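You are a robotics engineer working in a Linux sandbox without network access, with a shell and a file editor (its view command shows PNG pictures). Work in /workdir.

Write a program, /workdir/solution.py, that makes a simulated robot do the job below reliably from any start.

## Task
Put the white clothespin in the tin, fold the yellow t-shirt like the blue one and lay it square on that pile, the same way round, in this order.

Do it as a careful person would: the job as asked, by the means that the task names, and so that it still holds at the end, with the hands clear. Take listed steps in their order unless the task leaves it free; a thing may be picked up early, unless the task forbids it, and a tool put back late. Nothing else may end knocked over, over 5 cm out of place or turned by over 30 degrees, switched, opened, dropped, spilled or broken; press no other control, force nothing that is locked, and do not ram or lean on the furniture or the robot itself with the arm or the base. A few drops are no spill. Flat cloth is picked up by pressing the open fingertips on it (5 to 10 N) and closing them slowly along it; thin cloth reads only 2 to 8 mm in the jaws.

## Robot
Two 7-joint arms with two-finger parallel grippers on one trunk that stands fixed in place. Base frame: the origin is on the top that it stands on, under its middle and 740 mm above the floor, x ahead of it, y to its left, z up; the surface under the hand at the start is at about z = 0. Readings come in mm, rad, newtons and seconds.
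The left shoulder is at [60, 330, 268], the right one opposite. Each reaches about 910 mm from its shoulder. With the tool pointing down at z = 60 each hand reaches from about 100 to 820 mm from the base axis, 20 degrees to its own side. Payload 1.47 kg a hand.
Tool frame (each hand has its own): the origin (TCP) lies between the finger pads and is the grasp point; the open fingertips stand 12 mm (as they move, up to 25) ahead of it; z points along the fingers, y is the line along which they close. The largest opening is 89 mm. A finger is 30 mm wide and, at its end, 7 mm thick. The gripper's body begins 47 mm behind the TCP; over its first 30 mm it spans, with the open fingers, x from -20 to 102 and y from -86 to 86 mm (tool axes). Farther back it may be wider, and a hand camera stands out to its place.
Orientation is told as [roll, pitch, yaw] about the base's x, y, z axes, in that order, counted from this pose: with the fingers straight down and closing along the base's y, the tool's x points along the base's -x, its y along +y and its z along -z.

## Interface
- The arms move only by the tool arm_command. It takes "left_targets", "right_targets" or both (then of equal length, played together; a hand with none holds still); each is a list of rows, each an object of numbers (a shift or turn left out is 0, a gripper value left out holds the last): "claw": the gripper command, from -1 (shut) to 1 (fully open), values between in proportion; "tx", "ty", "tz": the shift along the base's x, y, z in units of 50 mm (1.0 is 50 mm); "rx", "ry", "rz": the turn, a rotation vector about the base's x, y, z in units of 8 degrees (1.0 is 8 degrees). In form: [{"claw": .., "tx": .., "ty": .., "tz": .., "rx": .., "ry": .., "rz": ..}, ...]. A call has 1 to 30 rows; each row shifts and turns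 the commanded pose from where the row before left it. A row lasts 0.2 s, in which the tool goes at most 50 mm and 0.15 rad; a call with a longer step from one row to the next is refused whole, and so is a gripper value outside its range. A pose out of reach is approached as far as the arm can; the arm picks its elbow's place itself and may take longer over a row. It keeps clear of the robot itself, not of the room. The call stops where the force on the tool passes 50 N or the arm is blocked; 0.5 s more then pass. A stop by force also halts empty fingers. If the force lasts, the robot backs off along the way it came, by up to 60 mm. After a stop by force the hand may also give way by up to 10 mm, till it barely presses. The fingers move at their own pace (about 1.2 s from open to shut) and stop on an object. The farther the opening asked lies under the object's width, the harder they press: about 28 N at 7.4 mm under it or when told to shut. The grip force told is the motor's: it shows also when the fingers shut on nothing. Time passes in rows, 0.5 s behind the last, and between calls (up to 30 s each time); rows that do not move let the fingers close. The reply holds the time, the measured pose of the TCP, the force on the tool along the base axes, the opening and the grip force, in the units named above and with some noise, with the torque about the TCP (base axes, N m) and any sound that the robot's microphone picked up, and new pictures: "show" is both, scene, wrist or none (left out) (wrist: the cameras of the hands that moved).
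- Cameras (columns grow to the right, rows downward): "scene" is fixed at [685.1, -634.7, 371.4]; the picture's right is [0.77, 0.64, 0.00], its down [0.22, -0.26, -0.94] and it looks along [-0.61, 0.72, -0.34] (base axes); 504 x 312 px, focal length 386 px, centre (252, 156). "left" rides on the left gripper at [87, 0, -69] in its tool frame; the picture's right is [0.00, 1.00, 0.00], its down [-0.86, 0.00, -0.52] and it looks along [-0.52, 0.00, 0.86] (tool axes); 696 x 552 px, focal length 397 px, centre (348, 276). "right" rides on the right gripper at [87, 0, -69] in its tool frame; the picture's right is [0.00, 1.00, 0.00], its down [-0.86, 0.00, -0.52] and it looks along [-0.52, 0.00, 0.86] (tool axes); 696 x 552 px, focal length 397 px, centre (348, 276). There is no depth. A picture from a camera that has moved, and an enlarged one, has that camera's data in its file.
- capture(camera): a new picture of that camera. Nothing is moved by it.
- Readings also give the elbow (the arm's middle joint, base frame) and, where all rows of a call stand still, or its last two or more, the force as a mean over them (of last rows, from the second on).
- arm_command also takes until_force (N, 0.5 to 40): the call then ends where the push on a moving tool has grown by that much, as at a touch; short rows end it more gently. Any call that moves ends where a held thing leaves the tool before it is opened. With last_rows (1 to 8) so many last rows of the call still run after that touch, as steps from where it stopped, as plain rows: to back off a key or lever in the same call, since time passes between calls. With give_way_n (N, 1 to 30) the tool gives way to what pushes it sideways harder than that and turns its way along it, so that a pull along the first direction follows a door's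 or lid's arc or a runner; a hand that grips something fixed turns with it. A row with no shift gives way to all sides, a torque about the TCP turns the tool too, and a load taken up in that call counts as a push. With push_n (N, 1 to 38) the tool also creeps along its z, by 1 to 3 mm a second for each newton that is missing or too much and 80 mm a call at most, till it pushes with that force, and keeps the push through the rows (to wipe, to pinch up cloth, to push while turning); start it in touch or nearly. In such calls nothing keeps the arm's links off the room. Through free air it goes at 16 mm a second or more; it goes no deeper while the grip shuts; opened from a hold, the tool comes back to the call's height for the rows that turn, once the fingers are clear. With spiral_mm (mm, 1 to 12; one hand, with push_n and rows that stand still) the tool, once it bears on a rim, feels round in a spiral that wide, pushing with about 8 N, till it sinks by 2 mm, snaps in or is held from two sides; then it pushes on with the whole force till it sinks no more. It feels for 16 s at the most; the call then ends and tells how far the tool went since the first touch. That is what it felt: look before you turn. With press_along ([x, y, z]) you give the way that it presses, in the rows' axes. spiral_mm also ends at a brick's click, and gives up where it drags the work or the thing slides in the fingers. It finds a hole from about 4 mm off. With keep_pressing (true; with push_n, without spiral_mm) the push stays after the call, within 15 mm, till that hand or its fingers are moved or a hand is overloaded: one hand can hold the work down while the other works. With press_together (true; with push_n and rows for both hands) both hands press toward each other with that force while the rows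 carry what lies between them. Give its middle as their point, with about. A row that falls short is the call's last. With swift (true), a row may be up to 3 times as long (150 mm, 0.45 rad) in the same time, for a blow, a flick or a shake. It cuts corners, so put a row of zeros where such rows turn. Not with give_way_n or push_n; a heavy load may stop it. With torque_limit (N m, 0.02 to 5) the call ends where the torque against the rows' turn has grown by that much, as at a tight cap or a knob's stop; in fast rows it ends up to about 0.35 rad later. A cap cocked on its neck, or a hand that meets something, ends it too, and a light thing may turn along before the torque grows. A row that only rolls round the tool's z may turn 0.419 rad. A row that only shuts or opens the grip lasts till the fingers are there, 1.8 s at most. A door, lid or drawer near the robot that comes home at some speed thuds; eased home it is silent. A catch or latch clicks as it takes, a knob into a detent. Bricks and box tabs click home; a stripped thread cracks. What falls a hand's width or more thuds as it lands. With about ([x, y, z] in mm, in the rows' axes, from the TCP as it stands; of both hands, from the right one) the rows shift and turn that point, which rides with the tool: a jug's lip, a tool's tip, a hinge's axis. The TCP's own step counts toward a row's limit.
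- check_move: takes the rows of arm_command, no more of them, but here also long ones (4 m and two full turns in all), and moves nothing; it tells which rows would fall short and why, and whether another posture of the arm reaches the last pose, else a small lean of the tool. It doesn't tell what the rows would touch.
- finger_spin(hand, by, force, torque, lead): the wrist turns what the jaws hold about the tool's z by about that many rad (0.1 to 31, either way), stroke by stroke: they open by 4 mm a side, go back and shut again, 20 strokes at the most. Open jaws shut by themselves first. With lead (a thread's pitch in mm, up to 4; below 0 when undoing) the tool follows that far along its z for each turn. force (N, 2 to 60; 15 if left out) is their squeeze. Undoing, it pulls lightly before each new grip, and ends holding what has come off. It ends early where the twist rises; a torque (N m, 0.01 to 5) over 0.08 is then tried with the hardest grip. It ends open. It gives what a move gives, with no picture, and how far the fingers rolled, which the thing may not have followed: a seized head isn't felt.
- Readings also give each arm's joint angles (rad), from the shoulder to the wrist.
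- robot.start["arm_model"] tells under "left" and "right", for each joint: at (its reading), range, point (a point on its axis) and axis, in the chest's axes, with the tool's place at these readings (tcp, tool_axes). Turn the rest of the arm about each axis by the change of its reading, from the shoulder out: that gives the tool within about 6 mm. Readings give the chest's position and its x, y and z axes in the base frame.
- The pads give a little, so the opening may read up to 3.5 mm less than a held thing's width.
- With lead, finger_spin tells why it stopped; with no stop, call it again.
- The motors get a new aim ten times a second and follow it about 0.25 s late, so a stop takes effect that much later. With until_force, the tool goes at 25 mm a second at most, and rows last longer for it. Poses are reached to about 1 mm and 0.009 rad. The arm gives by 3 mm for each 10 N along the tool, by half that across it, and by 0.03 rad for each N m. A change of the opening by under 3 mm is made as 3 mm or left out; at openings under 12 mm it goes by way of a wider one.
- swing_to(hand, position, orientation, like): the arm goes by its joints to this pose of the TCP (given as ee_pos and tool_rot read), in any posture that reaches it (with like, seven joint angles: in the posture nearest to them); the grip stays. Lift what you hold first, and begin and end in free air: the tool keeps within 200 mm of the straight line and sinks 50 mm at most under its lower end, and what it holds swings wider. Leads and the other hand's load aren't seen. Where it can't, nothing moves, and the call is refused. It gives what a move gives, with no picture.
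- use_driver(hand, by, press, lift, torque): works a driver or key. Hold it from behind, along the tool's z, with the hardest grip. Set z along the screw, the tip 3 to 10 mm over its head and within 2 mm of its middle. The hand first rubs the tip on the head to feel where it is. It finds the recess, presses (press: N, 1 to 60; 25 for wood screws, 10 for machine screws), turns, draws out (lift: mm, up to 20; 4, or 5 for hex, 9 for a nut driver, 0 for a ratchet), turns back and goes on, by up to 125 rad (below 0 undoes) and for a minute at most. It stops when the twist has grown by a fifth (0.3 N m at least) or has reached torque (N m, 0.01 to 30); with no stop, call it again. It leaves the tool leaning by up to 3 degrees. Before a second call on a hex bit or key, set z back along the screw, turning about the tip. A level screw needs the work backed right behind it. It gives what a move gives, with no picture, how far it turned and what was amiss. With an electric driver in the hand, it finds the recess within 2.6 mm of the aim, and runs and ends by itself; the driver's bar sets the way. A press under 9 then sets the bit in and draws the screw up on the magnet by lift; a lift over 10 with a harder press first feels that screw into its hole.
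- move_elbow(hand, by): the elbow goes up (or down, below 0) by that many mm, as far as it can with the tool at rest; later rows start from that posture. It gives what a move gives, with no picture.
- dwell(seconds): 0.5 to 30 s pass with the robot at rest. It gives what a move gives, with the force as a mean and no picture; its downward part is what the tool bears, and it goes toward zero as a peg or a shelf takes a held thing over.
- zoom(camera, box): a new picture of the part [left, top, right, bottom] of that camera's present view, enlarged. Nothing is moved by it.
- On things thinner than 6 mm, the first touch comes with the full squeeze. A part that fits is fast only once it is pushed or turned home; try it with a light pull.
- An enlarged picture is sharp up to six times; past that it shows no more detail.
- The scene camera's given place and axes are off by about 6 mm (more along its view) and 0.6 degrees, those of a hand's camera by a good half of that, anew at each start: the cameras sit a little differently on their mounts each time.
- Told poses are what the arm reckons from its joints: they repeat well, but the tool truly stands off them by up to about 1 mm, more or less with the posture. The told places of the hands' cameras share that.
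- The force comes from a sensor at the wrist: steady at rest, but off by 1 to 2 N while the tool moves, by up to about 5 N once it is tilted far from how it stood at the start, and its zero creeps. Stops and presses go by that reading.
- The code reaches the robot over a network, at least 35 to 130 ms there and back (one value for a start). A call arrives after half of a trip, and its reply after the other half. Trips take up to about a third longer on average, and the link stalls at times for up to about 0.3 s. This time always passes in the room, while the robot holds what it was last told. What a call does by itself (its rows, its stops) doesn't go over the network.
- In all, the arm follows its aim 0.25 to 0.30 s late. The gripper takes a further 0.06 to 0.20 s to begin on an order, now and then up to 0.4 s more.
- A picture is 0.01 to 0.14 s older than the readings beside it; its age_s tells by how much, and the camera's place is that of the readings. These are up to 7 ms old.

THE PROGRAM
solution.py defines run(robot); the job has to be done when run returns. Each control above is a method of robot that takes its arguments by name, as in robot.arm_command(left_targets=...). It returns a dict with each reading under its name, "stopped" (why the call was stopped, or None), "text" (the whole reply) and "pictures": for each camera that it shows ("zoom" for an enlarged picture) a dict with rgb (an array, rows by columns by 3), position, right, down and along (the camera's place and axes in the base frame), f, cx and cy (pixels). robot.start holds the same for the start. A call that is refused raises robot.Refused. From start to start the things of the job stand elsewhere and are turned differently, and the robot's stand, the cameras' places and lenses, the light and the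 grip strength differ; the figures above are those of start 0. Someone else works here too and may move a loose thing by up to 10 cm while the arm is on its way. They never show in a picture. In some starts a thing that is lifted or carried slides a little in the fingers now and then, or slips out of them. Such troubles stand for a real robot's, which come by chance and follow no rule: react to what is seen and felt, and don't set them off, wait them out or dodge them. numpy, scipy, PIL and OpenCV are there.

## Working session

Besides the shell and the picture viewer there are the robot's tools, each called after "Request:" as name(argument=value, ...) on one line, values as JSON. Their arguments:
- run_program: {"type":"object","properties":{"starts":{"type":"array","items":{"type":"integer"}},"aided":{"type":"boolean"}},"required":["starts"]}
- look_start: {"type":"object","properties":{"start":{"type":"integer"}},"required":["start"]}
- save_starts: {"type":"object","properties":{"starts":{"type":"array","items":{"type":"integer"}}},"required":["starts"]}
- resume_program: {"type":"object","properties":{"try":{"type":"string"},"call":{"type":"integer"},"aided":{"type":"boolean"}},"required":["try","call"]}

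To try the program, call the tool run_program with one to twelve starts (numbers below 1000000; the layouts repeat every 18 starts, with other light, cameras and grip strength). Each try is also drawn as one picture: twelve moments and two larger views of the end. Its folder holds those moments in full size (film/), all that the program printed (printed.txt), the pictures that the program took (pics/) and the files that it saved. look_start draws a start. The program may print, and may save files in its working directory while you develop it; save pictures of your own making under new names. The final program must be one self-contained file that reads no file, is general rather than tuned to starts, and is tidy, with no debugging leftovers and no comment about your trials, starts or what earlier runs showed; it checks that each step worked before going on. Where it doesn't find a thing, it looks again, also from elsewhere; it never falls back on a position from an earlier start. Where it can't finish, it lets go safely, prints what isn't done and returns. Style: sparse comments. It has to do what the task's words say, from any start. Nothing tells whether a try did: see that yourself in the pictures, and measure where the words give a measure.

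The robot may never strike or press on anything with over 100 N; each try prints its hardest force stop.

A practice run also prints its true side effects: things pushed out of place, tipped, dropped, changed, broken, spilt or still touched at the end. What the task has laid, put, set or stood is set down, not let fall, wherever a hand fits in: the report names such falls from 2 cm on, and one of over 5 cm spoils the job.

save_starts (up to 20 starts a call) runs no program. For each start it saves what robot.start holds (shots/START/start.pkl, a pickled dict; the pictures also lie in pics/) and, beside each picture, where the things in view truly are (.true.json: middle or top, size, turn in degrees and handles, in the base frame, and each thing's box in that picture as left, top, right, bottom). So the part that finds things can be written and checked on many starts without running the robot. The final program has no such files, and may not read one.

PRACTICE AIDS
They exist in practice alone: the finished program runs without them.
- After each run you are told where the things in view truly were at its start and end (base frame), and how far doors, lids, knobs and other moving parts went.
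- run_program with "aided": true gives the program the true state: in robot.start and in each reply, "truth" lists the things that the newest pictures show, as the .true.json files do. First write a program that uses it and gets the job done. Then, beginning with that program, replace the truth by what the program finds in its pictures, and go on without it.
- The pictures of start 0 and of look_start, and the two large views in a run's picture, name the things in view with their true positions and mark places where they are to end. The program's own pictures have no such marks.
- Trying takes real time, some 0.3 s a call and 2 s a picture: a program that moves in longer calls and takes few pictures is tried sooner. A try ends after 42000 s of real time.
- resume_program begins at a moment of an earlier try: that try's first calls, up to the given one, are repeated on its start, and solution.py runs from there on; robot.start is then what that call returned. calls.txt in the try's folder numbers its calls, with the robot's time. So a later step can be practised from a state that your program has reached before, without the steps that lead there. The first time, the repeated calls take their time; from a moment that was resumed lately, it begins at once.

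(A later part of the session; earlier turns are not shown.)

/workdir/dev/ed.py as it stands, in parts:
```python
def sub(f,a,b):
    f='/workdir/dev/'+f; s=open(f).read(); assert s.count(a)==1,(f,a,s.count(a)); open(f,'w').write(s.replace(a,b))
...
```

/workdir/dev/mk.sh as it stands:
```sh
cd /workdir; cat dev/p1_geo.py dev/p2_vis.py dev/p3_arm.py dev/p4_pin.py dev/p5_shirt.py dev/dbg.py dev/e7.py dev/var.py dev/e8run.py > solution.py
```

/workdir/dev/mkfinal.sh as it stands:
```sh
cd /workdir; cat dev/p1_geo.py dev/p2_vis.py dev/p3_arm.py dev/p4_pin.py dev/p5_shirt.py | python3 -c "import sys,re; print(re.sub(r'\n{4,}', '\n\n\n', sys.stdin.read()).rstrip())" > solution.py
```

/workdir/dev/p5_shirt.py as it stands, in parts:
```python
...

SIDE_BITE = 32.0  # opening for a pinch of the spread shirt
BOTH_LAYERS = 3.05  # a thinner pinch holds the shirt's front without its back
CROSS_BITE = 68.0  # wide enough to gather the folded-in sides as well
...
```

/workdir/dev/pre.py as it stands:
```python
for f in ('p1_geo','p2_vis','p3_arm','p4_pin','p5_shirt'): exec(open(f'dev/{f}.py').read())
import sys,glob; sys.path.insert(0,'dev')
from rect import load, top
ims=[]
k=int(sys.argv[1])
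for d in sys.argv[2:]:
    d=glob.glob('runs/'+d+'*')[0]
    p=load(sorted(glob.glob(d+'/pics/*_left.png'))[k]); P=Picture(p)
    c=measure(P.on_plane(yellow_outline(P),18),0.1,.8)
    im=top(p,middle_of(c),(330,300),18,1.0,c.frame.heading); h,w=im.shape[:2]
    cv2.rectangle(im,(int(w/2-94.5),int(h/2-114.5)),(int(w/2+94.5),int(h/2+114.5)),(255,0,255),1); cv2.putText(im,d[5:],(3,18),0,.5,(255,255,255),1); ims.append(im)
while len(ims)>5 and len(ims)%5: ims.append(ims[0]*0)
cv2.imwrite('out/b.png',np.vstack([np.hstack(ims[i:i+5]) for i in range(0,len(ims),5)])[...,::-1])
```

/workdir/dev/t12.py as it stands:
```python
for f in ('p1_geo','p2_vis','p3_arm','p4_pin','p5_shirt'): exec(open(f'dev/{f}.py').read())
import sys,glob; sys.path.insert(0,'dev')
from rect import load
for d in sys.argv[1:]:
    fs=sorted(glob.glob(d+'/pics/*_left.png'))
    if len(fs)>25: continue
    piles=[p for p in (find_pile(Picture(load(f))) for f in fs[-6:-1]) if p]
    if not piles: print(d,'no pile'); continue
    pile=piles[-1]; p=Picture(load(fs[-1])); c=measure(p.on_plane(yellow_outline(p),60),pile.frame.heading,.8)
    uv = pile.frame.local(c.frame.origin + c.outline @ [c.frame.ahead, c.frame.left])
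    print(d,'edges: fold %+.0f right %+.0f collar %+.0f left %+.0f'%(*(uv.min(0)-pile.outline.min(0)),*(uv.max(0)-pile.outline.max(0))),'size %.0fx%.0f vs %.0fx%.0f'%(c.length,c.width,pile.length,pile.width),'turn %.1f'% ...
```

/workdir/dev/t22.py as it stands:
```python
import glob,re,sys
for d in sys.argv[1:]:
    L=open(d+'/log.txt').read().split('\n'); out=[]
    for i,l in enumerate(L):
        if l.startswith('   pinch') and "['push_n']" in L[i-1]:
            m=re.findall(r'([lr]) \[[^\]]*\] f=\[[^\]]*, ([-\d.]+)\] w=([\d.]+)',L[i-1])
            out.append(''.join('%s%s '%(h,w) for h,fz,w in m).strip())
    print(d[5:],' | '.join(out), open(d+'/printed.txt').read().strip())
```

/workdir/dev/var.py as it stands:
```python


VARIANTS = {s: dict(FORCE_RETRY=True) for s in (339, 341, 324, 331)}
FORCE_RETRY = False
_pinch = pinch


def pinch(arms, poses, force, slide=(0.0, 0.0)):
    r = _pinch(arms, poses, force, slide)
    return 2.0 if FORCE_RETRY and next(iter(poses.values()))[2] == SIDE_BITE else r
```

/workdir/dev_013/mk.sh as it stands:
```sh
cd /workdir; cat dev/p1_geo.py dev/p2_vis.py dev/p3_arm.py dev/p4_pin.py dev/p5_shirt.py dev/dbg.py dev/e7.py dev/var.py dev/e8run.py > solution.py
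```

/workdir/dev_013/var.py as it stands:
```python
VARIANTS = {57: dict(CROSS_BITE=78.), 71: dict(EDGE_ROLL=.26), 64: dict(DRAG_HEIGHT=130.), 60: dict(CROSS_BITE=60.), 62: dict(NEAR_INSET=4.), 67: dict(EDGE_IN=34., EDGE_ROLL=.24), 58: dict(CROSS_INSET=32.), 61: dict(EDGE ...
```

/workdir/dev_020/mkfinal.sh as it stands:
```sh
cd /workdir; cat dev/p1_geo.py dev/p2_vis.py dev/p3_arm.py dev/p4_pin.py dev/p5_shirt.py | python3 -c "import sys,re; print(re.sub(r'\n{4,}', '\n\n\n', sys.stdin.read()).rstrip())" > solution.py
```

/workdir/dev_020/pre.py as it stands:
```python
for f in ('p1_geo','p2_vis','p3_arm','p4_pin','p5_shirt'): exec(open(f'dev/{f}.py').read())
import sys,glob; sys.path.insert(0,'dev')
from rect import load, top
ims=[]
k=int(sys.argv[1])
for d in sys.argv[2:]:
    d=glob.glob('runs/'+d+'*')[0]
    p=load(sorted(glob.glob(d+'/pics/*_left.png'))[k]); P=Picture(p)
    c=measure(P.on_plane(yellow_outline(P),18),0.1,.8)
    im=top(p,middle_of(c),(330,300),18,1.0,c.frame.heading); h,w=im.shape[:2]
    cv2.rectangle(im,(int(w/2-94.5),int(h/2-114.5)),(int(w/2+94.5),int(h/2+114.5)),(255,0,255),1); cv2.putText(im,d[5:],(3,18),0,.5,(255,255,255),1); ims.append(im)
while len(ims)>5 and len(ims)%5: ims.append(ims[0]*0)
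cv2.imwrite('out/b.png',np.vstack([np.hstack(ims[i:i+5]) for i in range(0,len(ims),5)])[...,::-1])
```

View /workdir/out/b.png

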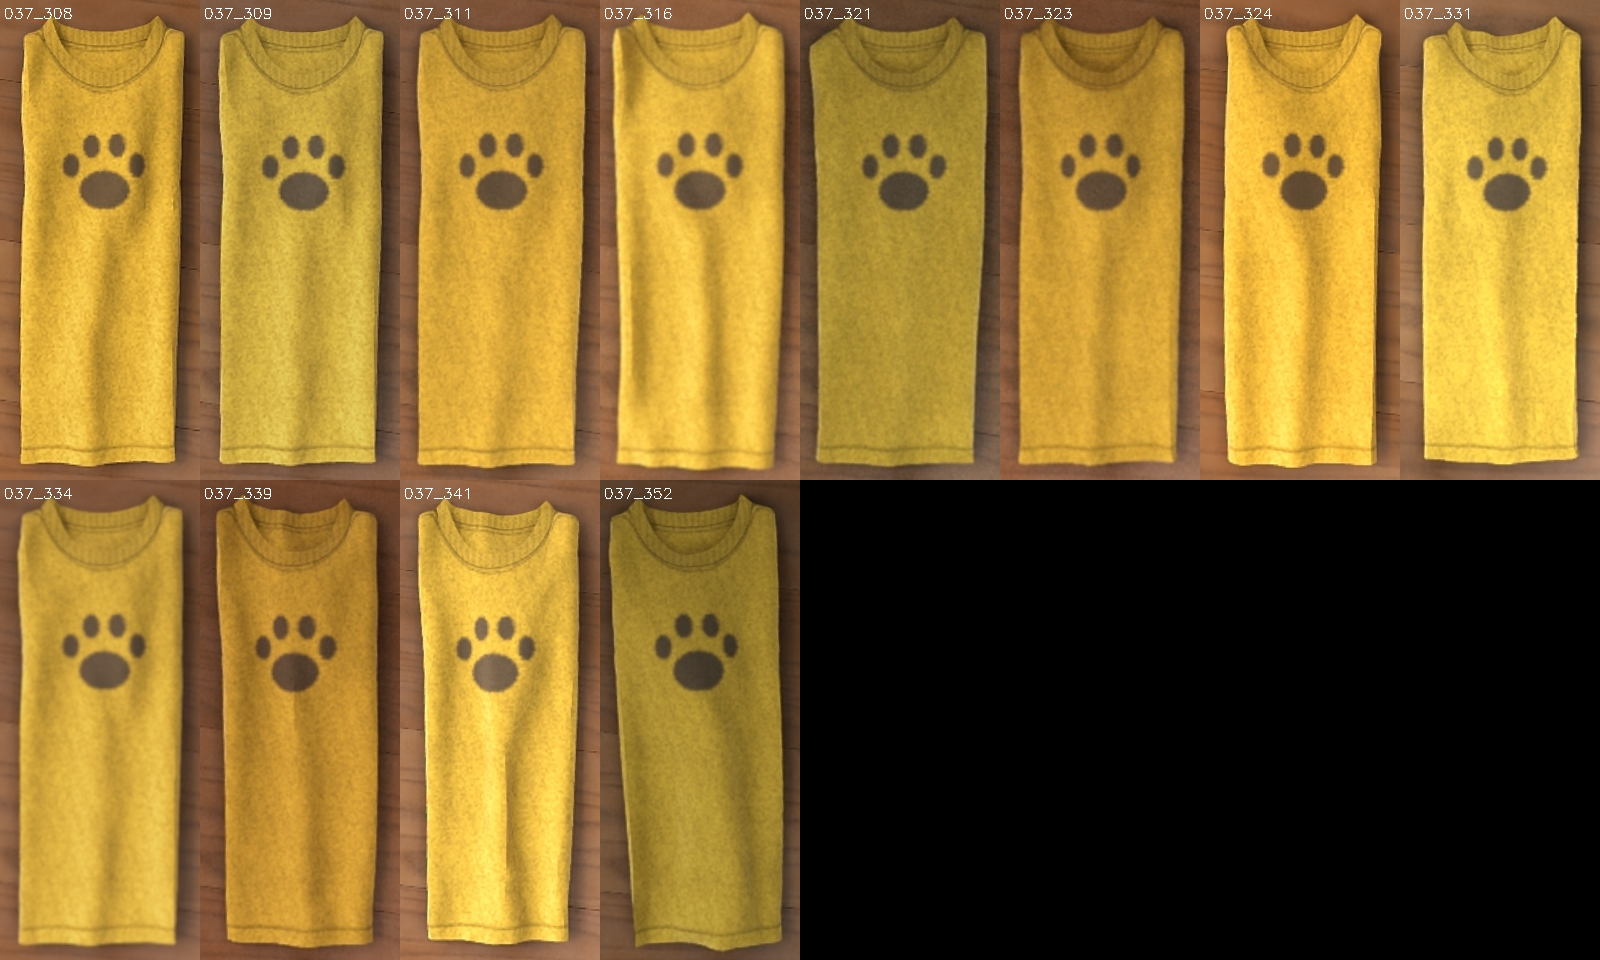

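```bash
cd /workdir && python3 - <<'E'
import sys; sys.path.insert(0,'dev')
from ed import *
sub('p5_shirt.py','SIDE_BITE = 32.0','SIDE_BITE = 40.0')
sub('p5_shirt.py','BOTH_LAYERS = 3.05','BOTH_LAYERS = 3.3')
E
printf '\n\nVARIANTS = {}\n' > dev/var.py; sh dev/mkfinal.sh; cp solution.py dev/solution_038.py; sh dev/mk.sh && python3 -m py_compile solution.py
```

```text
(no output)
```

Request:
run_program(starts=[370,375,377,388,393,362,363,360,367,361,372,376], aided=false)

```text
start 370: the program ran to its end; ended at 193 s after 108 calls; force stops 0; side effects: none; picture: runs/038_start370/film.png
truly, at the start (base frame, mm): white clothespin middle [348.0, 58.0, 8.0], turned -2.0 degrees; tin top [138.0, 601.0, 4.0], turned -125.0 degrees; yellow t-shirt middle [416.0, 261.0, 2.0], its own corners (two of the hem, then the upper outer ends) [[166.0, 398.0, 2.0], [207.0, 67.0, 2.0], [561.0, 24.0, 3.0], [500.0, 525.0, 3.0]], the middle of its top edge [618.0, 285.0, 2.0], 100% lying open; folded blue t-shirt middle [486.0, 644.0, 31.0], turned -74.0 degrees; drinking disc middle [375.0, -143.0, 11.0], turned -90.0 degrees; folded green t-shirt middle [485.0, 652.0, 10.0], turned -77.0 degrees; spout cup middle [235.0, -78.0, 14.0], turned -90.0 degrees; red tin middle [138.0, 601.0, 18.0], turned -125.0 degrees; pump cover middle [220.0, -152.0, 15.0], turned -90.0 degrees; pump motor middle [225.0, -215.0, 11.0], turned -90.0 degrees
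truly, at the end (base frame, mm): white clothespin middle [131.0, 607.0, 12.0], turned 54.0 degrees; tin top [138.0, 601.0, 4.0], turned -125.0 degrees; yellow t-shirt middle [476.0, 645.0, 54.0], its own corners (two of the hem, then the upper outer ends) [[565.0, 700.0, 51.0], [587.0, 643.0, 48.0], [508.0, 724.0, 51.0], [509.0, 647.0, 55.0]], the middle of its top edge [579.0, 675.0, 46.0], 26% lying open; fountain bowl middle [310.0, -350.0, 30.0], turned -90.0 degrees; fountain leaflet middle [604.0, -400.0, 133.0], turned -90.0 degrees; filter holder middle [375.0, -560.0, 11.0], turned -65.0 degrees; foam sleeve middle [225.0, -563.0, 13.0], turned -90.0 degrees; pump motor middle [225.0, -215.0, 11.0], turned -90.0 degrees; folded blue t-shirt middle [486.0, 644.0, 31.0], turned -74.0 degrees; drinking disc middle [375.0, -143.0, 11.0], turned -90.0 degrees; pink clothespin middle [165.0, 594.0, 12.0], turned -122.0 degrees; pump cover middle [220.0, -152.0, 15.0], turned -90.0 degrees; charcoal cartridge middle [225.0, -642.0, 8.0], turned -90.0 degrees; folded green t-shirt middle [485.0, 652.0, 10.0], turned -77.0 degrees; red tin middle [138.0, 601.0, 18.0], turned -125.0 degrees

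start 375: the program ran to its end; ended at 200 s after 108 calls; force stops 0; side effects: none; picture: runs/038_start375/film.png
truly, at the start (base frame, mm): white clothespin middle [235.0, -2.0, 8.0], turned -25.0 degrees; yellow t-shirt middle [416.0, 261.0, 2.0], its own corners (two of the hem, then the upper outer ends) [[166.0, 398.0, 2.0], [207.0, 67.0, 2.0], [561.0, 24.0, 3.0], [499.0, 525.0, 3.0]], the middle of its top edge [617.0, 285.0, 2.0], 100% lying open; drinking disc middle [375.0, -143.0, 11.0], turned -90.0 degrees; spout cup middle [235.0, -78.0, 14.0], turned -90.0 degrees; folded blue t-shirt middle [463.0, 655.0, 31.0], turned -99.0 degrees; red tin middle [174.0, 594.0, 18.0], turned -95.0 degrees; folded green t-shirt middle [461.0, 653.0, 10.0], turned -102.0 degrees; pump cover middle [220.0, -152.0, 15.0], turned -90.0 degrees; pump motor middle [225.0, -215.0, 11.0], turned -90.0 degrees
truly, at the end (base frame, mm): white clothespin middle [166.0, 593.0, 12.0], turned 85.0 degrees; tin top [174.0, 594.0, 4.0], turned -95.0 degrees; yellow t-shirt middle [448.0, 659.0, 54.0], its own corners (two of the hem, then the upper outer ends) [[541.0, 671.0, 50.0], [541.0, 628.0, 46.0], [495.0, 643.0, 55.0], [485.0, 660.0, 62.0]], the middle of its top edge [559.0, 638.0, 43.0], 26% lying open; fountain bowl middle [310.0, -350.0, 30.0], turned -90.0 degrees; fountain leaflet middle [604.0, -400.0, 133.0], turned -90.0 degrees; filter holder middle [375.0, -560.0, 11.0], turned -65.0 degrees; foam sleeve middle [225.0, -563.0, 13.0], turned -90.0 degrees; pump motor middle [225.0, -215.0, 11.0], turned -90.0 degrees; pink clothespin middle [201.0, 602.0, 12.0], turned -92.0 degrees; folded blue t-shirt middle [463.0, 655.0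, 31.0], turned -99.0 degrees; drinking disc middle [375.0, -143.0, 11.0], turned -90.0 degrees; red tin middle [174.0, 594.0, 18.0], turned -95.0 degrees; pump cover middle [220.0, -152.0, 15.0], turned -90.0 degrees; charcoal cartridge middle [225.0, -642.0, 8.0], turned -90.0 degrees

start 377: the program ran to its end; ended at 203 s after 111 calls; force stops 0; side effects: none; picture: runs/038_start377/film.png
truly, at the start (base frame, mm): white clothespin middle [160.0, 77.0, 8.0], turned -104.0 degrees; tin top [179.0, 563.0, 4.0], turned -86.0 degrees; yellow t-shirt middle [416.0, 261.0, 2.0], its own corners (two of the hem, then the upper outer ends) [[166.0, 398.0, 2.0], [207.0, 67.0, 2.0], [561.0, 24.0, 3.0], [500.0, 525.0, 3.0]], the middle of its top edge [618.0, 285.0, 2.0], 100% lying open; drinking disc middle [375.0, -143.0, 11.0], turned -90.0 degrees; spout cup middle [235.0, -78.0, 14.0], turned -90.0 degrees; red tin middle [179.0, 563.0, 18.0], turned -86.0 degrees; folded blue t-shirt middle [494.0, 657.0, 31.0], turned -94.0 degrees; pump cover middle [220.0, -152.0, 15.0], turned -90.0 degrees; folded green t-shirt middle [492.0, 657.0, 10.0], turned -96.0 degrees; pump motor middle [225.0, -215.0, 11.0], turned -90.0 degrees
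truly, at the end (base frame, mm): white clothespin middle [172.0, 562.0, 12.0], turned 95.0 degrees; tin top [179.0, 563.0, 4.0], turned -86.0 degrees; yellow t-shirt middle [480.0, 660.0, 54.0], its own corners (two of the hem, then the upper outer ends) [[583.0, 683.0, 48.0], [586.0, 627.0, 44.0], [520.0, 693.0, 58.0], [511.0, 641.0, 54.0]], the middle of its top edge [590.0, 654.0, 45.0], 25% lying open; fountain bowl middle [310.0, -350.0, 30.0], turned -90.0 degrees; filter holder middle [375.0, -560.0, 11.0], turned -65.0 degrees; foam sleeve middle [225.0, -563.0, 13.0], turned -90.0 degrees; pump motor middle [225.0, -215.0, 11.0], turned -90.0 degrees; pink clothespin middle [205.0, 575.0, 12.0], turned -82.0 degrees; red tin middle [179.0, 563.0, 18.0], turned -86.0 degrees; drinking disc middle [375.0, -143.0, 11.0], turned -90.0 degrees; pump cover middle [220.0, -152.0, 15.0], turned -90.0 degrees; folded blue t-shirt middle [494.0, 657.0, 31.0], turned -94.0 degrees; charcoal cartridge middle [225.0, -642.0, 8.0], turned -90.0 degrees

start 388: the program ran to its end; ended at 198 s after 108 calls; force stops 0; side effects: none; picture: runs/038_start388/film.png
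truly, at the start (base frame, mm): white clothespin middle [348.0, 58.0, 8.0], turned -2.0 degrees; tin top [138.0, 601.0, 4.0], turned -125.0 degrees; yellow t-shirt middle [416.0, 261.0, 2.0], its own corners (two of the hem, then the upper outer ends) [[166.0, 398.0, 2.0], [207.0, 67.0, 2.0], [561.0, 24.0, 3.0], [500.0, 525.0, 3.0]], the middle of its top edge [618.0, 285.0, 2.0], 100% lying open; folded blue t-shirt middle [486.0, 644.0, 31.0], turned -74.0 degrees; folded green t-shirt middle [485.0, 652.0, 10.0], turned -77.0 degrees; drinking disc middle [375.0, -143.0, 11.0], turned -90.0 degrees; spout cup middle [235.0, -78.0, 14.0], turned -90.0 degrees; pink clothespin middle [165.0, 594.0, 12.0], turned -122.0 degrees; pump cover middle [220.0, -152.0, 15.0], turned -90.0 degrees; red tin middle [138.0, 601.0, 18.0], turned -125.0 degrees; pump motor middle [225.0, -215.0, 11.0], turned -90.0 degrees
truly, at the end (base frame, mm): white clothespin middle [131.0, 607.0, 12.0], turned 56.0 degrees; tin top [138.0, 601.0, 4.0], turned -125.0 degrees; yellow t-shirt middle [477.0, 647.0, 54.0], its own corners (two of the hem, then the upper outer ends) [[557.0, 721.0, 48.0], [579.0, 661.0, 47.0], [523.0, 707.0, 53.0], [522.0, 626.0, 54.0]], the middle of its top edge [578.0, 682.0, 44.0], 27% lying open; fountain bowl middle [310.0, -350.0, 30.0], turned -90.0 degrees; fountain leaflet middle [604.0, -400.0, 133.0], turned -90.0 degrees; filter holder middle [375.0, -560.0, 11.0], turned -65.0 degrees; foam sleeve middle [225.0, -563.0, 13.0], turned -90.0 degrees; pump motor middle [225.0, -215.0, 11.0], turned -90.0 degrees; drinking disc middle [375.0, -143.0, 11.0], turned -90.0 degrees; folded blue t-shirt middle [486.0, 644.0, 31.0], turned -74.0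 degrees; pink clothespin middle [165.0, 594.0, 12.0], turned -122.0 degrees; pump cover middle [220.0, -152.0, 15.0], turned -90.0 degrees; charcoal cartridge middle [225.0, -642.0, 8.0], turned -90.0 degrees; folded green t-shirt middle [485.0, 652.0, 10.0], turned -77.0 degrees; red tin middle [138.0, 601.0, 18.0], turned -125.0 degrees

start 393: the program ran to its end; ended at 196 s after 108 calls; force stops 0; side effects: none; picture: runs/038_start393/film.png
truly, at the start (base frame, mm): white clothespin middle [235.0, -2.0, 8.0], turned -25.0 degrees; tin top [174.0, 594.0, 4.0], turned -95.0 degrees; yellow t-shirt middle [416.0, 261.0, 2.0], its own corners (two of the hem, then the upper outer ends) [[166.0, 398.0, 2.0], [207.0, 67.0, 2.0], [561.0, 24.0, 3.0], [500.0, 525.0, 3.0]], the middle of its top edge [618.0, 285.0, 2.0], 100% lying open; folded blue t-shirt middle [463.0, 655.0, 31.0], turned -99.0 degrees; folded green t-shirt middle [461.0, 653.0, 10.0], turned -102.0 degrees; drinking disc middle [375.0, -143.0, 11.0], turned -90.0 degrees; pink clothespin middle [201.0, 602.0, 12.0], turned -92.0 degrees; red tin middle [174.0, 594.0, 18.0], turned -95.0 degrees; spout cup middle [235.0, -78.0, 14.0], turned -90.0 degrees; pump cover middle [220.0, -152.0, 15.0], turned -90.0 degrees; pump motor middle [225.0, -215.0, 11.0], turned -90.0 degrees
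truly, at the end (base frame, mm): white clothespin middle [167.0, 597.0, 12.0], turned 85.0 degrees; tin top [174.0, 594.0, 4.0], turned -95.0 degrees; yellow t-shirt middle [450.0, 656.0, 54.0], its own corners (two of the hem, then the upper outer ends) [[552.0, 680.0, 48.0], [544.0, 638.0, 57.0], [497.0, 650.0, 56.0], [478.0, 656.0, 59.0]], the middle of its top edge [562.0, 632.0, 48.0], 27% lying open; fountain bowl middle [310.0, -350.0, 30.0], turned -90.0 degrees; fountain leaflet middle [604.0, -400.0, 133.0], turned -90.0 degrees; filter holder middle [375.0, -560.0, 11.0], turned -65.0 degrees; foam sleeve middle [225.0, -563.0, 13.0], turned -90.0 degrees; pump motor middle [225.0, -215.0, 11.0], turned -90.0 degrees; pink clothespin middle [202.0, 601.0, 12.0], turned -91.0 degrees; folded blue t-shirt middle [463.0, 655.0, 31.0], turned -99.0 degrees; drinking disc middle [375.0, -143.0, 11.0], turned -90.0 degrees; red tin middle [174.0, 594.0, 18.0], turned -95.0 degrees; pump cover middle [220.0, -152.0, 15.0], turned -90.0 degrees; charcoal cartridge middle [225.0, -642.0, 8.0], turned -90.0 degrees; folded green t-shirt middle [461.0, 653.0, 10.0], turned -102.0 degrees

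start 362: the program ran to its end; ended at 207 s after 111 calls; force stops 0; side effects: none; picture: runs/038_start362/film.png
truly, at the start (base frame, mm): white clothespin middle [119.0, 121.0, 8.0], turned -5.0 degrees; tin top [117.0, 619.0, 4.0], turned -117.0 degrees; yellow t-shirt middle [416.0, 261.0, 2.0], its own corners (two of the hem, then the upper outer ends) [[166.0, 398.0, 2.0], [207.0, 67.0, 2.0], [561.0, 24.0, 3.0], [500.0, 525.0, 3.0]], the middle of its top edge [618.0, 285.0, 2.0], 100% lying open; folded blue t-shirt middle [455.0, 662.0, 31.0], turned -82.0 degrees; drinking disc middle [375.0, -143.0, 11.0], turned -90.0 degrees; folded green t-shirt middle [455.0, 671.0, 10.0], turned -84.0 degrees; spout cup middle [235.0, -78.0, 14.0], turned -90.0 degrees; pump cover middle [220.0, -152.0, 15.0], turned -90.0 degrees; pink clothespin middle [144.0, 616.0, 12.0], turned -114.0 degrees
truly, at the end (base frame, mm): white clothespin middle [108.0, 623.0, 12.0], turned -118.0 degrees; tin top [117.0, 619.0, 4.0], turned -117.0 degrees; yellow t-shirt middle [447.0, 662.0, 53.0], its own corners (two of the hem, then the upper outer ends) [[537.0, 727.0, 46.0], [546.0, 666.0, 48.0], [500.0, 694.0, 54.0], [486.0, 643.0, 54.0]], the middle of its top edge [553.0, 682.0, 45.0], 29% lying open; fountain bowl middle [310.0, -350.0, 30.0], turned -90.0 degrees; fountain leaflet middle [604.0, -400.0, 133.0], turned -90.0 degrees; filter holder middle [375.0, -560.0, 11.0], turned -65.0 degrees; foam sleeve middle [225.0, -563.0, 13.0], turned -90.0 degrees; pump motor middle [225.0, -215.0, 11.0], turned -90.0 degrees; drinking disc middle [375.0, -143.0, 11.0], turned -90.0 degrees; folded blue t-shirt middle [455.0, 662.0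, 31.0], turned -82.0 degrees; pump cover middle [220.0, -152.0, 15.0], turned -90.0 degrees; charcoal cartridge middle [225.0, -642.0, 8.0], turned -90.0 degrees; folded green t-shirt middle [455.0, 671.0, 10.0], turned -84.0 degrees; pink clothespin middle [144.0, 616.0, 12.0], turned -114.0 degrees

start 363: the program ran to its end; ended at 205 s after 111 calls; force stops 0; side effects: none; picture: runs/038_start363/film.png
truly, at the start (base frame, mm): white clothespin middle [106.0, 104.0, 8.0], turned 3.0 degrees; yellow t-shirt middle [416.0, 261.0, 2.0], its own corners (two of the hem, then the upper outer ends) [[166.0, 398.0, 2.0], [207.0, 67.0, 2.0], [561.0, 24.0, 3.0], [500.0, 525.0, 3.0]], the middle of its top edge [618.0, 285.0, 2.0], 100% lying open; folded blue t-shirt middle [448.0, 676.0, 31.0], turned -89.0 degrees; folded green t-shirt middle [447.0, 679.0, 10.0], turned -91.0 degrees; drinking disc middle [375.0, -143.0, 11.0], turned -90.0 degrees; spout cup middle [235.0, -78.0, 14.0], turned -90.0 degrees; red tin middle [134.0, 611.0, 18.0], turned -105.0 degrees; pump cover middle [220.0, -152.0, 15.0], turned -90.0 degrees; pump motor middle [225.0, -215.0, 11.0], turned -90.0 degrees
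truly, at the end (base frame, mm): white clothespin middle [125.0, 614.0, 12.0], turned -105.0 degrees; tin top [134.0, 611.0, 4.0], turned -105.0 degrees; yellow t-shirt middle [441.0, 677.0, 53.0], its own corners (two of the hem, then the upper outer ends) [[536.0, 714.0, 48.0], [550.0, 663.0, 46.0], [480.0, 733.0, 51.0], [483.0, 640.0, 54.0]], the middle of its top edge [548.0, 677.0, 47.0], 26% lying open; fountain bowl middle [310.0, -350.0, 30.0], turned -90.0 degrees; fountain leaflet middle [604.0, -400.0, 133.0], turned -90.0 degrees; filter holder middle [375.0, -560.0, 11.0], turned -65.0 degrees; foam sleeve middle [225.0, -563.0, 13.0], turned -90.0 degrees; pump motor middle [225.0, -215.0, 11.0], turned -90.0 degrees; drinking disc middle [375.0, -143.0, 11.0], turned -90.0 degrees; pump cover middle [220.0, -152.0, 15.0], turned -90.0 degrees; charcoal cartridge middle [225.0, -642.0, 8.0], turned -90.0 degrees; pink clothespin middle [162.0, 614.0, 12.0], turned -102.0 degrees; folded green t-shirt middle [447.0, 679.0, 10.0], turned -91.0 degrees; red tin middle [134.0, 611.0, 18.0], turned -105.0 degrees

start 360: the program ran to its end; ended at 197 s after 112 calls; force stops 0; side effects: none; picture: runs/038_start360/film.png
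truly, at the start (base frame, mm): white clothespin middle [358.0, -301.0, 8.0], turned 19.0 degrees; tin top [224.0, 244.0, 4.0], turned -75.0 degrees; yellow t-shirt middle [416.0, -39.0, 2.0], its own corners (two of the hem, then the upper outer ends) [[166.0, 98.0, 2.0], [206.0, -233.0, 2.0], [561.0, -276.0, 3.0], [499.0, 225.0, 3.0]], the middle of its top edge [617.0, -15.0, 2.0], 100% lying open; drinking disc middle [375.0, -443.0, 11.0], turned -90.0 degrees; folded blue t-shirt middle [467.0, 365.0, 31.0], turned -95.0 degrees; spout cup middle [235.0, -378.0, 14.0], turned -90.0 degrees; pink clothespin middle [246.0, 260.0, 12.0], turned -72.0 degrees; folded green t-shirt middle [465.0, 364.0, 10.0], turned -98.0 degrees; red tin middle [224.0, 244.0, 18.0], turned -75.0 degrees
truly, at the end (base frame, mm): white clothespin middle [215.0, 243.0, 12.0], turned 106.0 degrees; tin top [224.0, 244.0, 4.0], turned -75.0 degrees; yellow t-shirt middle [457.0, 368.0, 54.0], its own corners (two of the hem, then the upper outer ends) [[560.0, 397.0, 46.0], [556.0, 330.0, 48.0], [495.0, 349.0, 52.0], [477.0, 405.0, 64.0]], the middle of its top edge [566.0, 364.0, 43.0], 26% lying open; folded blue t-shirt middle [467.0, 365.0, 31.0], turned -95.0 degrees; drinking disc middle [375.0, -443.0, 11.0], turned -90.0 degrees; spout cup middle [235.0, -378.0, 14.0], turned -90.0 degrees; folded green t-shirt middle [465.0, 364.0, 10.0], turned -98.0 degrees; pump cover middle [220.0, -452.0, 15.0], turned -90.0 degrees; pink clothespin middle [246.0, 260.0, 12.0], turned -72.0 degrees; pump motor middle [225.0, -515.0, 11.0], turned -90.0 degrees; red tin middle [224.0, 244.0, 18.0], turned -75.0 degrees; fountain bowl middle [310.0, -650.0, 30.0], turned -90.0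 degrees

start 367: the program ran to its end; ended at 132 s after 76 calls; force stops 0; side effects: none; picture: runs/038_start367/film.png
truly, at the start (base frame, mm): white clothespin middle [323.0, -314.0, 8.0], turned 24.0 degrees; yellow t-shirt middle [366.0, -89.0, 2.0], its own corners (two of the hem, then the upper outer ends) [[116.0, 48.0, 2.0], [156.0, -283.0, 2.0], [511.0, -326.0, 3.0], [449.0, 175.0, 3.0]], the middle of its top edge [567.0, -65.0, 2.0], 100% lying open; drinking disc middle [325.0, -493.0, 11.0], turned -90.0 degrees; spout cup middle [185.0, -428.0, 14.0], turned -90.0 degrees; folded blue t-shirt middle [407.0, 299.0, 31.0], turned -75.0 degrees; pump cover middle [170.0, -502.0, 15.0], turned -90.0 degrees; folded green t-shirt middle [405.0, 308.0, 10.0], turned -78.0 degrees
truly, at the end (base frame, mm): white clothespin middle [54.0, 162.0, 12.0], turned 110.0 degrees; yellow t-shirt middle [362.0, -40.0, 4.0], its own corners (two of the hem, then the upper outer ends) [[128.0, -34.0, 2.0], [151.0, -197.0, 2.0], [505.0, -234.0, 4.0], [467.0, -62.0, 5.0]], the middle of its top edge [556.0, 25.0, 2.0], 75% lying open; folded blue t-shirt middle [407.0, 299.0, 31.0], turned -75.0 degrees; folded green t-shirt middle [405.0, 308.0, 10.0], turned -78.0 degrees; drinking disc middle [325.0, -493.0, 11.0], turned -90.0 degrees; spout cup middle [185.0, -428.0, 14.0], turned -90.0 degrees; pump cover middle [170.0, -502.0, 15.0], turned -90.0 degrees; pump motor middle [175.0, -565.0, 11.0], turned -90.0 degrees; fountain bowl middle [260.0, -700.0, 30.0], turned -90.0 degrees
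Not done: fold the t-shirt, lay it square on the pile (cannot reach the t-shirt).

start 361: the program ran to its end; ended at 204 s after 120 calls; force stops 0; side effects: none; picture: runs/038_start361/film.png
truly, at the start (base frame, mm): white clothespin middle [113.0, -159.0, 8.0], turned -128.0 degrees; tin top [211.0, 384.0, 4.0], turned -76.0 degrees; yellow t-shirt middle [366.0, 11.0, 2.0], its own corners (two of the hem, then the upper outer ends) [[116.0, 148.0, 2.0], [156.0, -183.0, 2.0], [511.0, -226.0, 3.0], [449.0, 275.0, 3.0]], the middle of its top edge [567.0, 35.0, 2.0], 100% lying open; folded blue t-shirt middle [453.0, 408.0, 31.0], turned -102.0 degrees; folded green t-shirt middle [451.0, 408.0, 10.0], turned -104.0 degrees; red tin middle [211.0, 384.0, 18.0], turned -76.0 degrees; spout cup middle [185.0, -328.0, 14.0], turned -90.0 degrees; drinking disc middle [325.0, -393.0, 11.0], turned -90.0 degrees
truly, at the end (base frame, mm): white clothespin middle [203.0, 381.0, 12.0], turned -75.0 degrees; tin top [211.0, 384.0, 4.0], turned -76.0 degrees; yellow t-shirt middle [440.0, 413.0, 54.0], its own corners (two of the hem, then the upper outer ends) [[543.0, 421.0, 50.0], [534.0, 372.0, 47.0], [481.0, 402.0, 61.0], [462.0, 384.0, 55.0]], the middle of its top edge [547.0, 391.0, 43.0], 26% lying open; folded blue t-shirt middle [453.0, 408.0, 31.0], turned -102.0 degrees; drinking disc middle [325.0, -393.0, 11.0], turned -90.0 degrees; pink clothespin middle [234.0, 400.0, 12.0], turned -73.0 degrees; red tin middle [211.0, 384.0, 18.0], turned -76.0 degrees; spout cup middle [185.0, -328.0, 14.0], turned -90.0 degrees; pump cover middle [170.0, -402.0, 15.0], turned -90.0 degrees; pump motor middle [175.0, -465.0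, 11.0], turned -90.0 degrees; fountain bowl middle [260.0, -600.0, 30.0], turned -90.0 degrees; fountain leaflet middle [553.0, -650.0, 133.0], turned -90.0 degrees

start 372: the program ran to its end; ended at 196 s after 118 calls; force stops 0; side effects: none; picture: runs/038_start372/film.png
truly, at the start (base frame, mm): white clothespin middle [242.0, -372.0, 8.0], turned 173.0 degrees; yellow t-shirt middle [416.0, -89.0, 2.0], its own corners (two of the hem, then the upper outer ends) [[166.0, 48.0, 2.0], [207.0, -283.0, 2.0], [561.0, -326.0, 3.0], [499.0, 175.0, 3.0]], the middle of its top edge [617.0, -65.0, 2.0], 100% lying open; folded blue t-shirt middle [509.0, 299.0, 31.0], turned -82.0 degrees; fountain bowl middle [310.0, -700.0, 30.0], turned -90.0 degrees; red tin middle [278.0, 208.0, 18.0], turned -66.0 degrees; folded green t-shirt middle [509.0, 308.0, 10.0], turned -84.0 degrees; pump motor middle [225.0, -565.0, 11.0], turned -90.0 degrees; foam sleeve middle [225.0, -913.0, 13.0], turned -90.0 degrees; pump cover middle [220.0, -502.0, 15.0], turned -90.0 degrees; charcoal cartridge middle [225.0, -992.0, 8.0], turned -90.0 degrees; spout cup middle [235.0, -428.0, 14.0], turned -90.0 degrees; filter holder middle [375.0, -910.0, 11.0], turned -65.0 degrees; drinking disc middle [375.0, -493.0, 11.0], turned -90.0 degrees
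truly, at the end (base frame, mm): white clothespin middle [269.0, 205.0, 12.0], turned -65.0 degrees; tin top [278.0, 208.0, 4.0], turned -66.0 degrees; yellow t-shirt middle [501.0, 296.0, 53.0], its own corners (two of the hem, then the upper outer ends) [[586.0, 352.0, 48.0], [593.0, 295.0, 55.0], [545.0, 296.0, 61.0], [550.0, 309.0, 57.0]], the middle of its top edge [610.0, 318.0, 43.0], 27% lying open; spout cup middle [235.0, -428.0, 14.0], turned -90.0 degrees; drinking disc middle [375.0, -493.0, 11.0], turned -90.0 degrees; folded blue t-shirt middle [509.0, 300.0, 31.0], turned -82.0 degrees; pump cover middle [220.0, -502.0, 15.0], turned -90.0 degrees; pink clothespin middle [297.0, 228.0, 12.0], turned -63.0 degrees; folded green t-shirt middle [509.0, 308.0, 10.0], turned -84.0 degrees; red tin middle [278.0, 208.0, 18.0], turned -66.0 degrees; pump motor middle [225.0, -565.0, 11.0], turned -90.0 degrees; fountain bowl middle [310.0, -700.0, 30.0], turned -90.0 degrees

start 376: the program ran to its end; ended at 193 s after 115 calls; force stops 0; side effects: none; picture: runs/038_start376/film.png
truly, at the start (base frame, mm): white clothespin middle [73.0, -89.0, 8.0], turned 149.0 degrees; tin top [207.0, 375.0, 4.0], turned -76.0 degrees; yellow t-shirt middle [416.0, 61.0, 2.0], its own corners (two of the hem, then the upper outer ends) [[166.0, 198.0, 2.0], [206.0, -133.0, 2.0], [561.0, -176.0, 3.0], [500.0, 325.0, 3.0]], the middle of its top edge [618.0, 85.0, 2.0], 100% lying open; folded blue t-shirt middle [464.0, 468.0, 31.0], turned -91.0 degrees; folded green t-shirt middle [463.0, 470.0, 10.0], turned -94.0 degrees; red tin middle [207.0, 375.0, 18.0], turned -76.0 degrees; drinking disc middle [375.0, -343.0, 11.0], turned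 -90.0 degrees; spout cup middle [235.0, -278.0, 14.0], turned -90.0 degrees
truly, at the end (base frame, mm): white clothespin middle [199.0, 373.0, 12.0], turned -75.0 degrees; tin top [207.0, 375.0, 4.0], turned -76.0 degrees; yellow t-shirt middle [450.0, 469.0, 53.0], its own corners (two of the hem, then the upper outer ends) [[556.0, 520.0, 50.0], [548.0, 453.0, 45.0], [502.0, 533.0, 53.0], [485.0, 456.0, 54.0]], the middle of its top edge [562.0, 459.0, 43.0], 26% lying open; folded blue t-shirt middle [464.0, 470.0, 31.0], turned -92.0 degrees; drinking disc middle [375.0, -343.0, 11.0], turned -90.0 degrees; pink clothespin middle [230.0, 391.0, 12.0], turned -73.0 degrees; pump motor middle [225.0, -415.0, 11.0], turned -90.0 degrees; pump cover middle [220.0, -352.0, 15.0], turned -90.0 degrees; folded green t-shirt middle [463.0, 470.0, 10.0], turned -94.0 degrees; fountain bowl middle [310.0, -550.0, 30.0], turned -90.0 degrees; red tin middle [207.0, 375.0, 18.0], turned -76.0 degrees; spout cup middle [235.0, -278.0, 14.0], turned -90.0 degrees; fountain leaflet middle [603.0, -600.0, 133.0], turned -90.0 degrees
```

```bash
cd /workdir && sh dev/mkfinal.sh; python3 dev/t22.py runs/038*; python3 dev/t12.py runs/038*; python3 dev/t17.py runs/038* | head -12; python3 dev/pre.py -1 $(ls runs | grep ^038) && cp out/b.png out/b038.png
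```

```text
038_start360 r3.6 l4.4 | r4.0 l4.4 | l8.4 r8.4 | l7.6 
038_start361 r4.0 l4.4 | r4.4 l3.5 | l8.4 r7.7 | l10.3 
038_start362 r5.3 l4.1 | r4.3 l4.8 | l7.9 r7.7 | l10.1 
038_start363 r4.0 l3.6 | r4.4 l4.0 | l7.6 r8.0 | l7.2 
038_start367 r3.5 l5.2 Not done: fold the t-shirt, lay it square on the pile (cannot reach the t-shirt).
038_start370 r4.0 l3.6 | r4.0 l3.6 | l7.6 r7.6 | l8.8 
038_start372 r4.0 l3.7 | r4.0 l4.0 | l7.8 r7.8 | l7.1 
038_start375 r4.3 l4.1 | r3.6 l4.1 | l7.1 r7.6 | l7.6 
038_start376 r4.2 l3.4 | r4.2 l4.2 | l8.4 r9.1 | l10.3 
038_start377 r4.8 l3.6 | r3.6 l3.6 | l8.4 r8.8 | l7.6 
038_start388 r4.2 l3.4 | r4.6 l4.6 | l8.4 r7.2 | l7.2 
038_start393 r4.8 l3.6 | r4.0 l4.0 | l7.2 r8.8 | l7.6 
runs/038_start360 edges: fold -2 right -3 collar +5 left +3 size 224x178 vs 216x175 turn -0.6 fill 0.89
runs/038_start361 edges: fold -8 right -6 collar -2 left -1 size 224x171 vs 218x176 turn -3.7 fill 0.87
runs/038_start362 edges: fold -4 right -15 collar +5 left +12 size 224x191 vs 216x175 turn 0.5 fill 0.84
runs/038_start363 edges: fold -2 right -10 collar +6 left +5 size 217x176 vs 210x169 turn -0.2 fill 0.86
runs/038_start367 edges: fold -236 right -432 collar -32 left -279 size 402x227 vs 216x173 turn -12.1 fill 0.74
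runs/038_start370 edges: fold -3 right -7 collar +4 left +3 size 224x178 vs 217x176 turn -2.4 fill 0.86
runs/038_start372 edges: fold -7 right -10 collar +8 left +8 size 224x178 vs 213x172 turn -0.6 fill 0.85
runs/038_start375 edges: fold -11 right -3 collar +4 left -2 size 227x172 vs 216x175 turn -3.5 fill 0.90
runs/038_start376 edges: fold -9 right -4 collar +4 left +3 size 221x167 vs 212x171 turn -2.2 fill 0.87
runs/038_start377 edges: fold -6 right -3 collar +3 left -1 size 221x171 vs 214x174 turn -2.9 fill 0.89
runs/038_start388 edges: fold -3 right -6 collar +6 left +12 size 225x179 vs 216x174 turn -0.4 fill 0.84
runs/038_start393 edges: fold -3 right -7 collar +6 left +3 size 224x181 vs 217x176 turn -0.4 fill 0.89Traceback (most recent call last):
  File "/workdir/dev/t17.py", line 19, in <module>
    r=(round(pile.width),*w(strip,[30,120,215,300,350,395]),*w(pk,[30,110,175]),*w(fin,[30,110,175]),round(np.ptp(uv[:,1])),round(np.ptp(pile.outline[:,1])))
                          ~^^^^^^^^^^^^^^^^^^^^^^^^^^^^^^^^
  File "/workdir/dev/t17.py", line 17, in <lambda>
    w=lambda c,us: np.diff(spans(c.outline,0,us))[:,0].round().astype(int)
                                 ^^^^^^^^^
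AttributeError: 'NoneType' object has no attribute 'outline'
```

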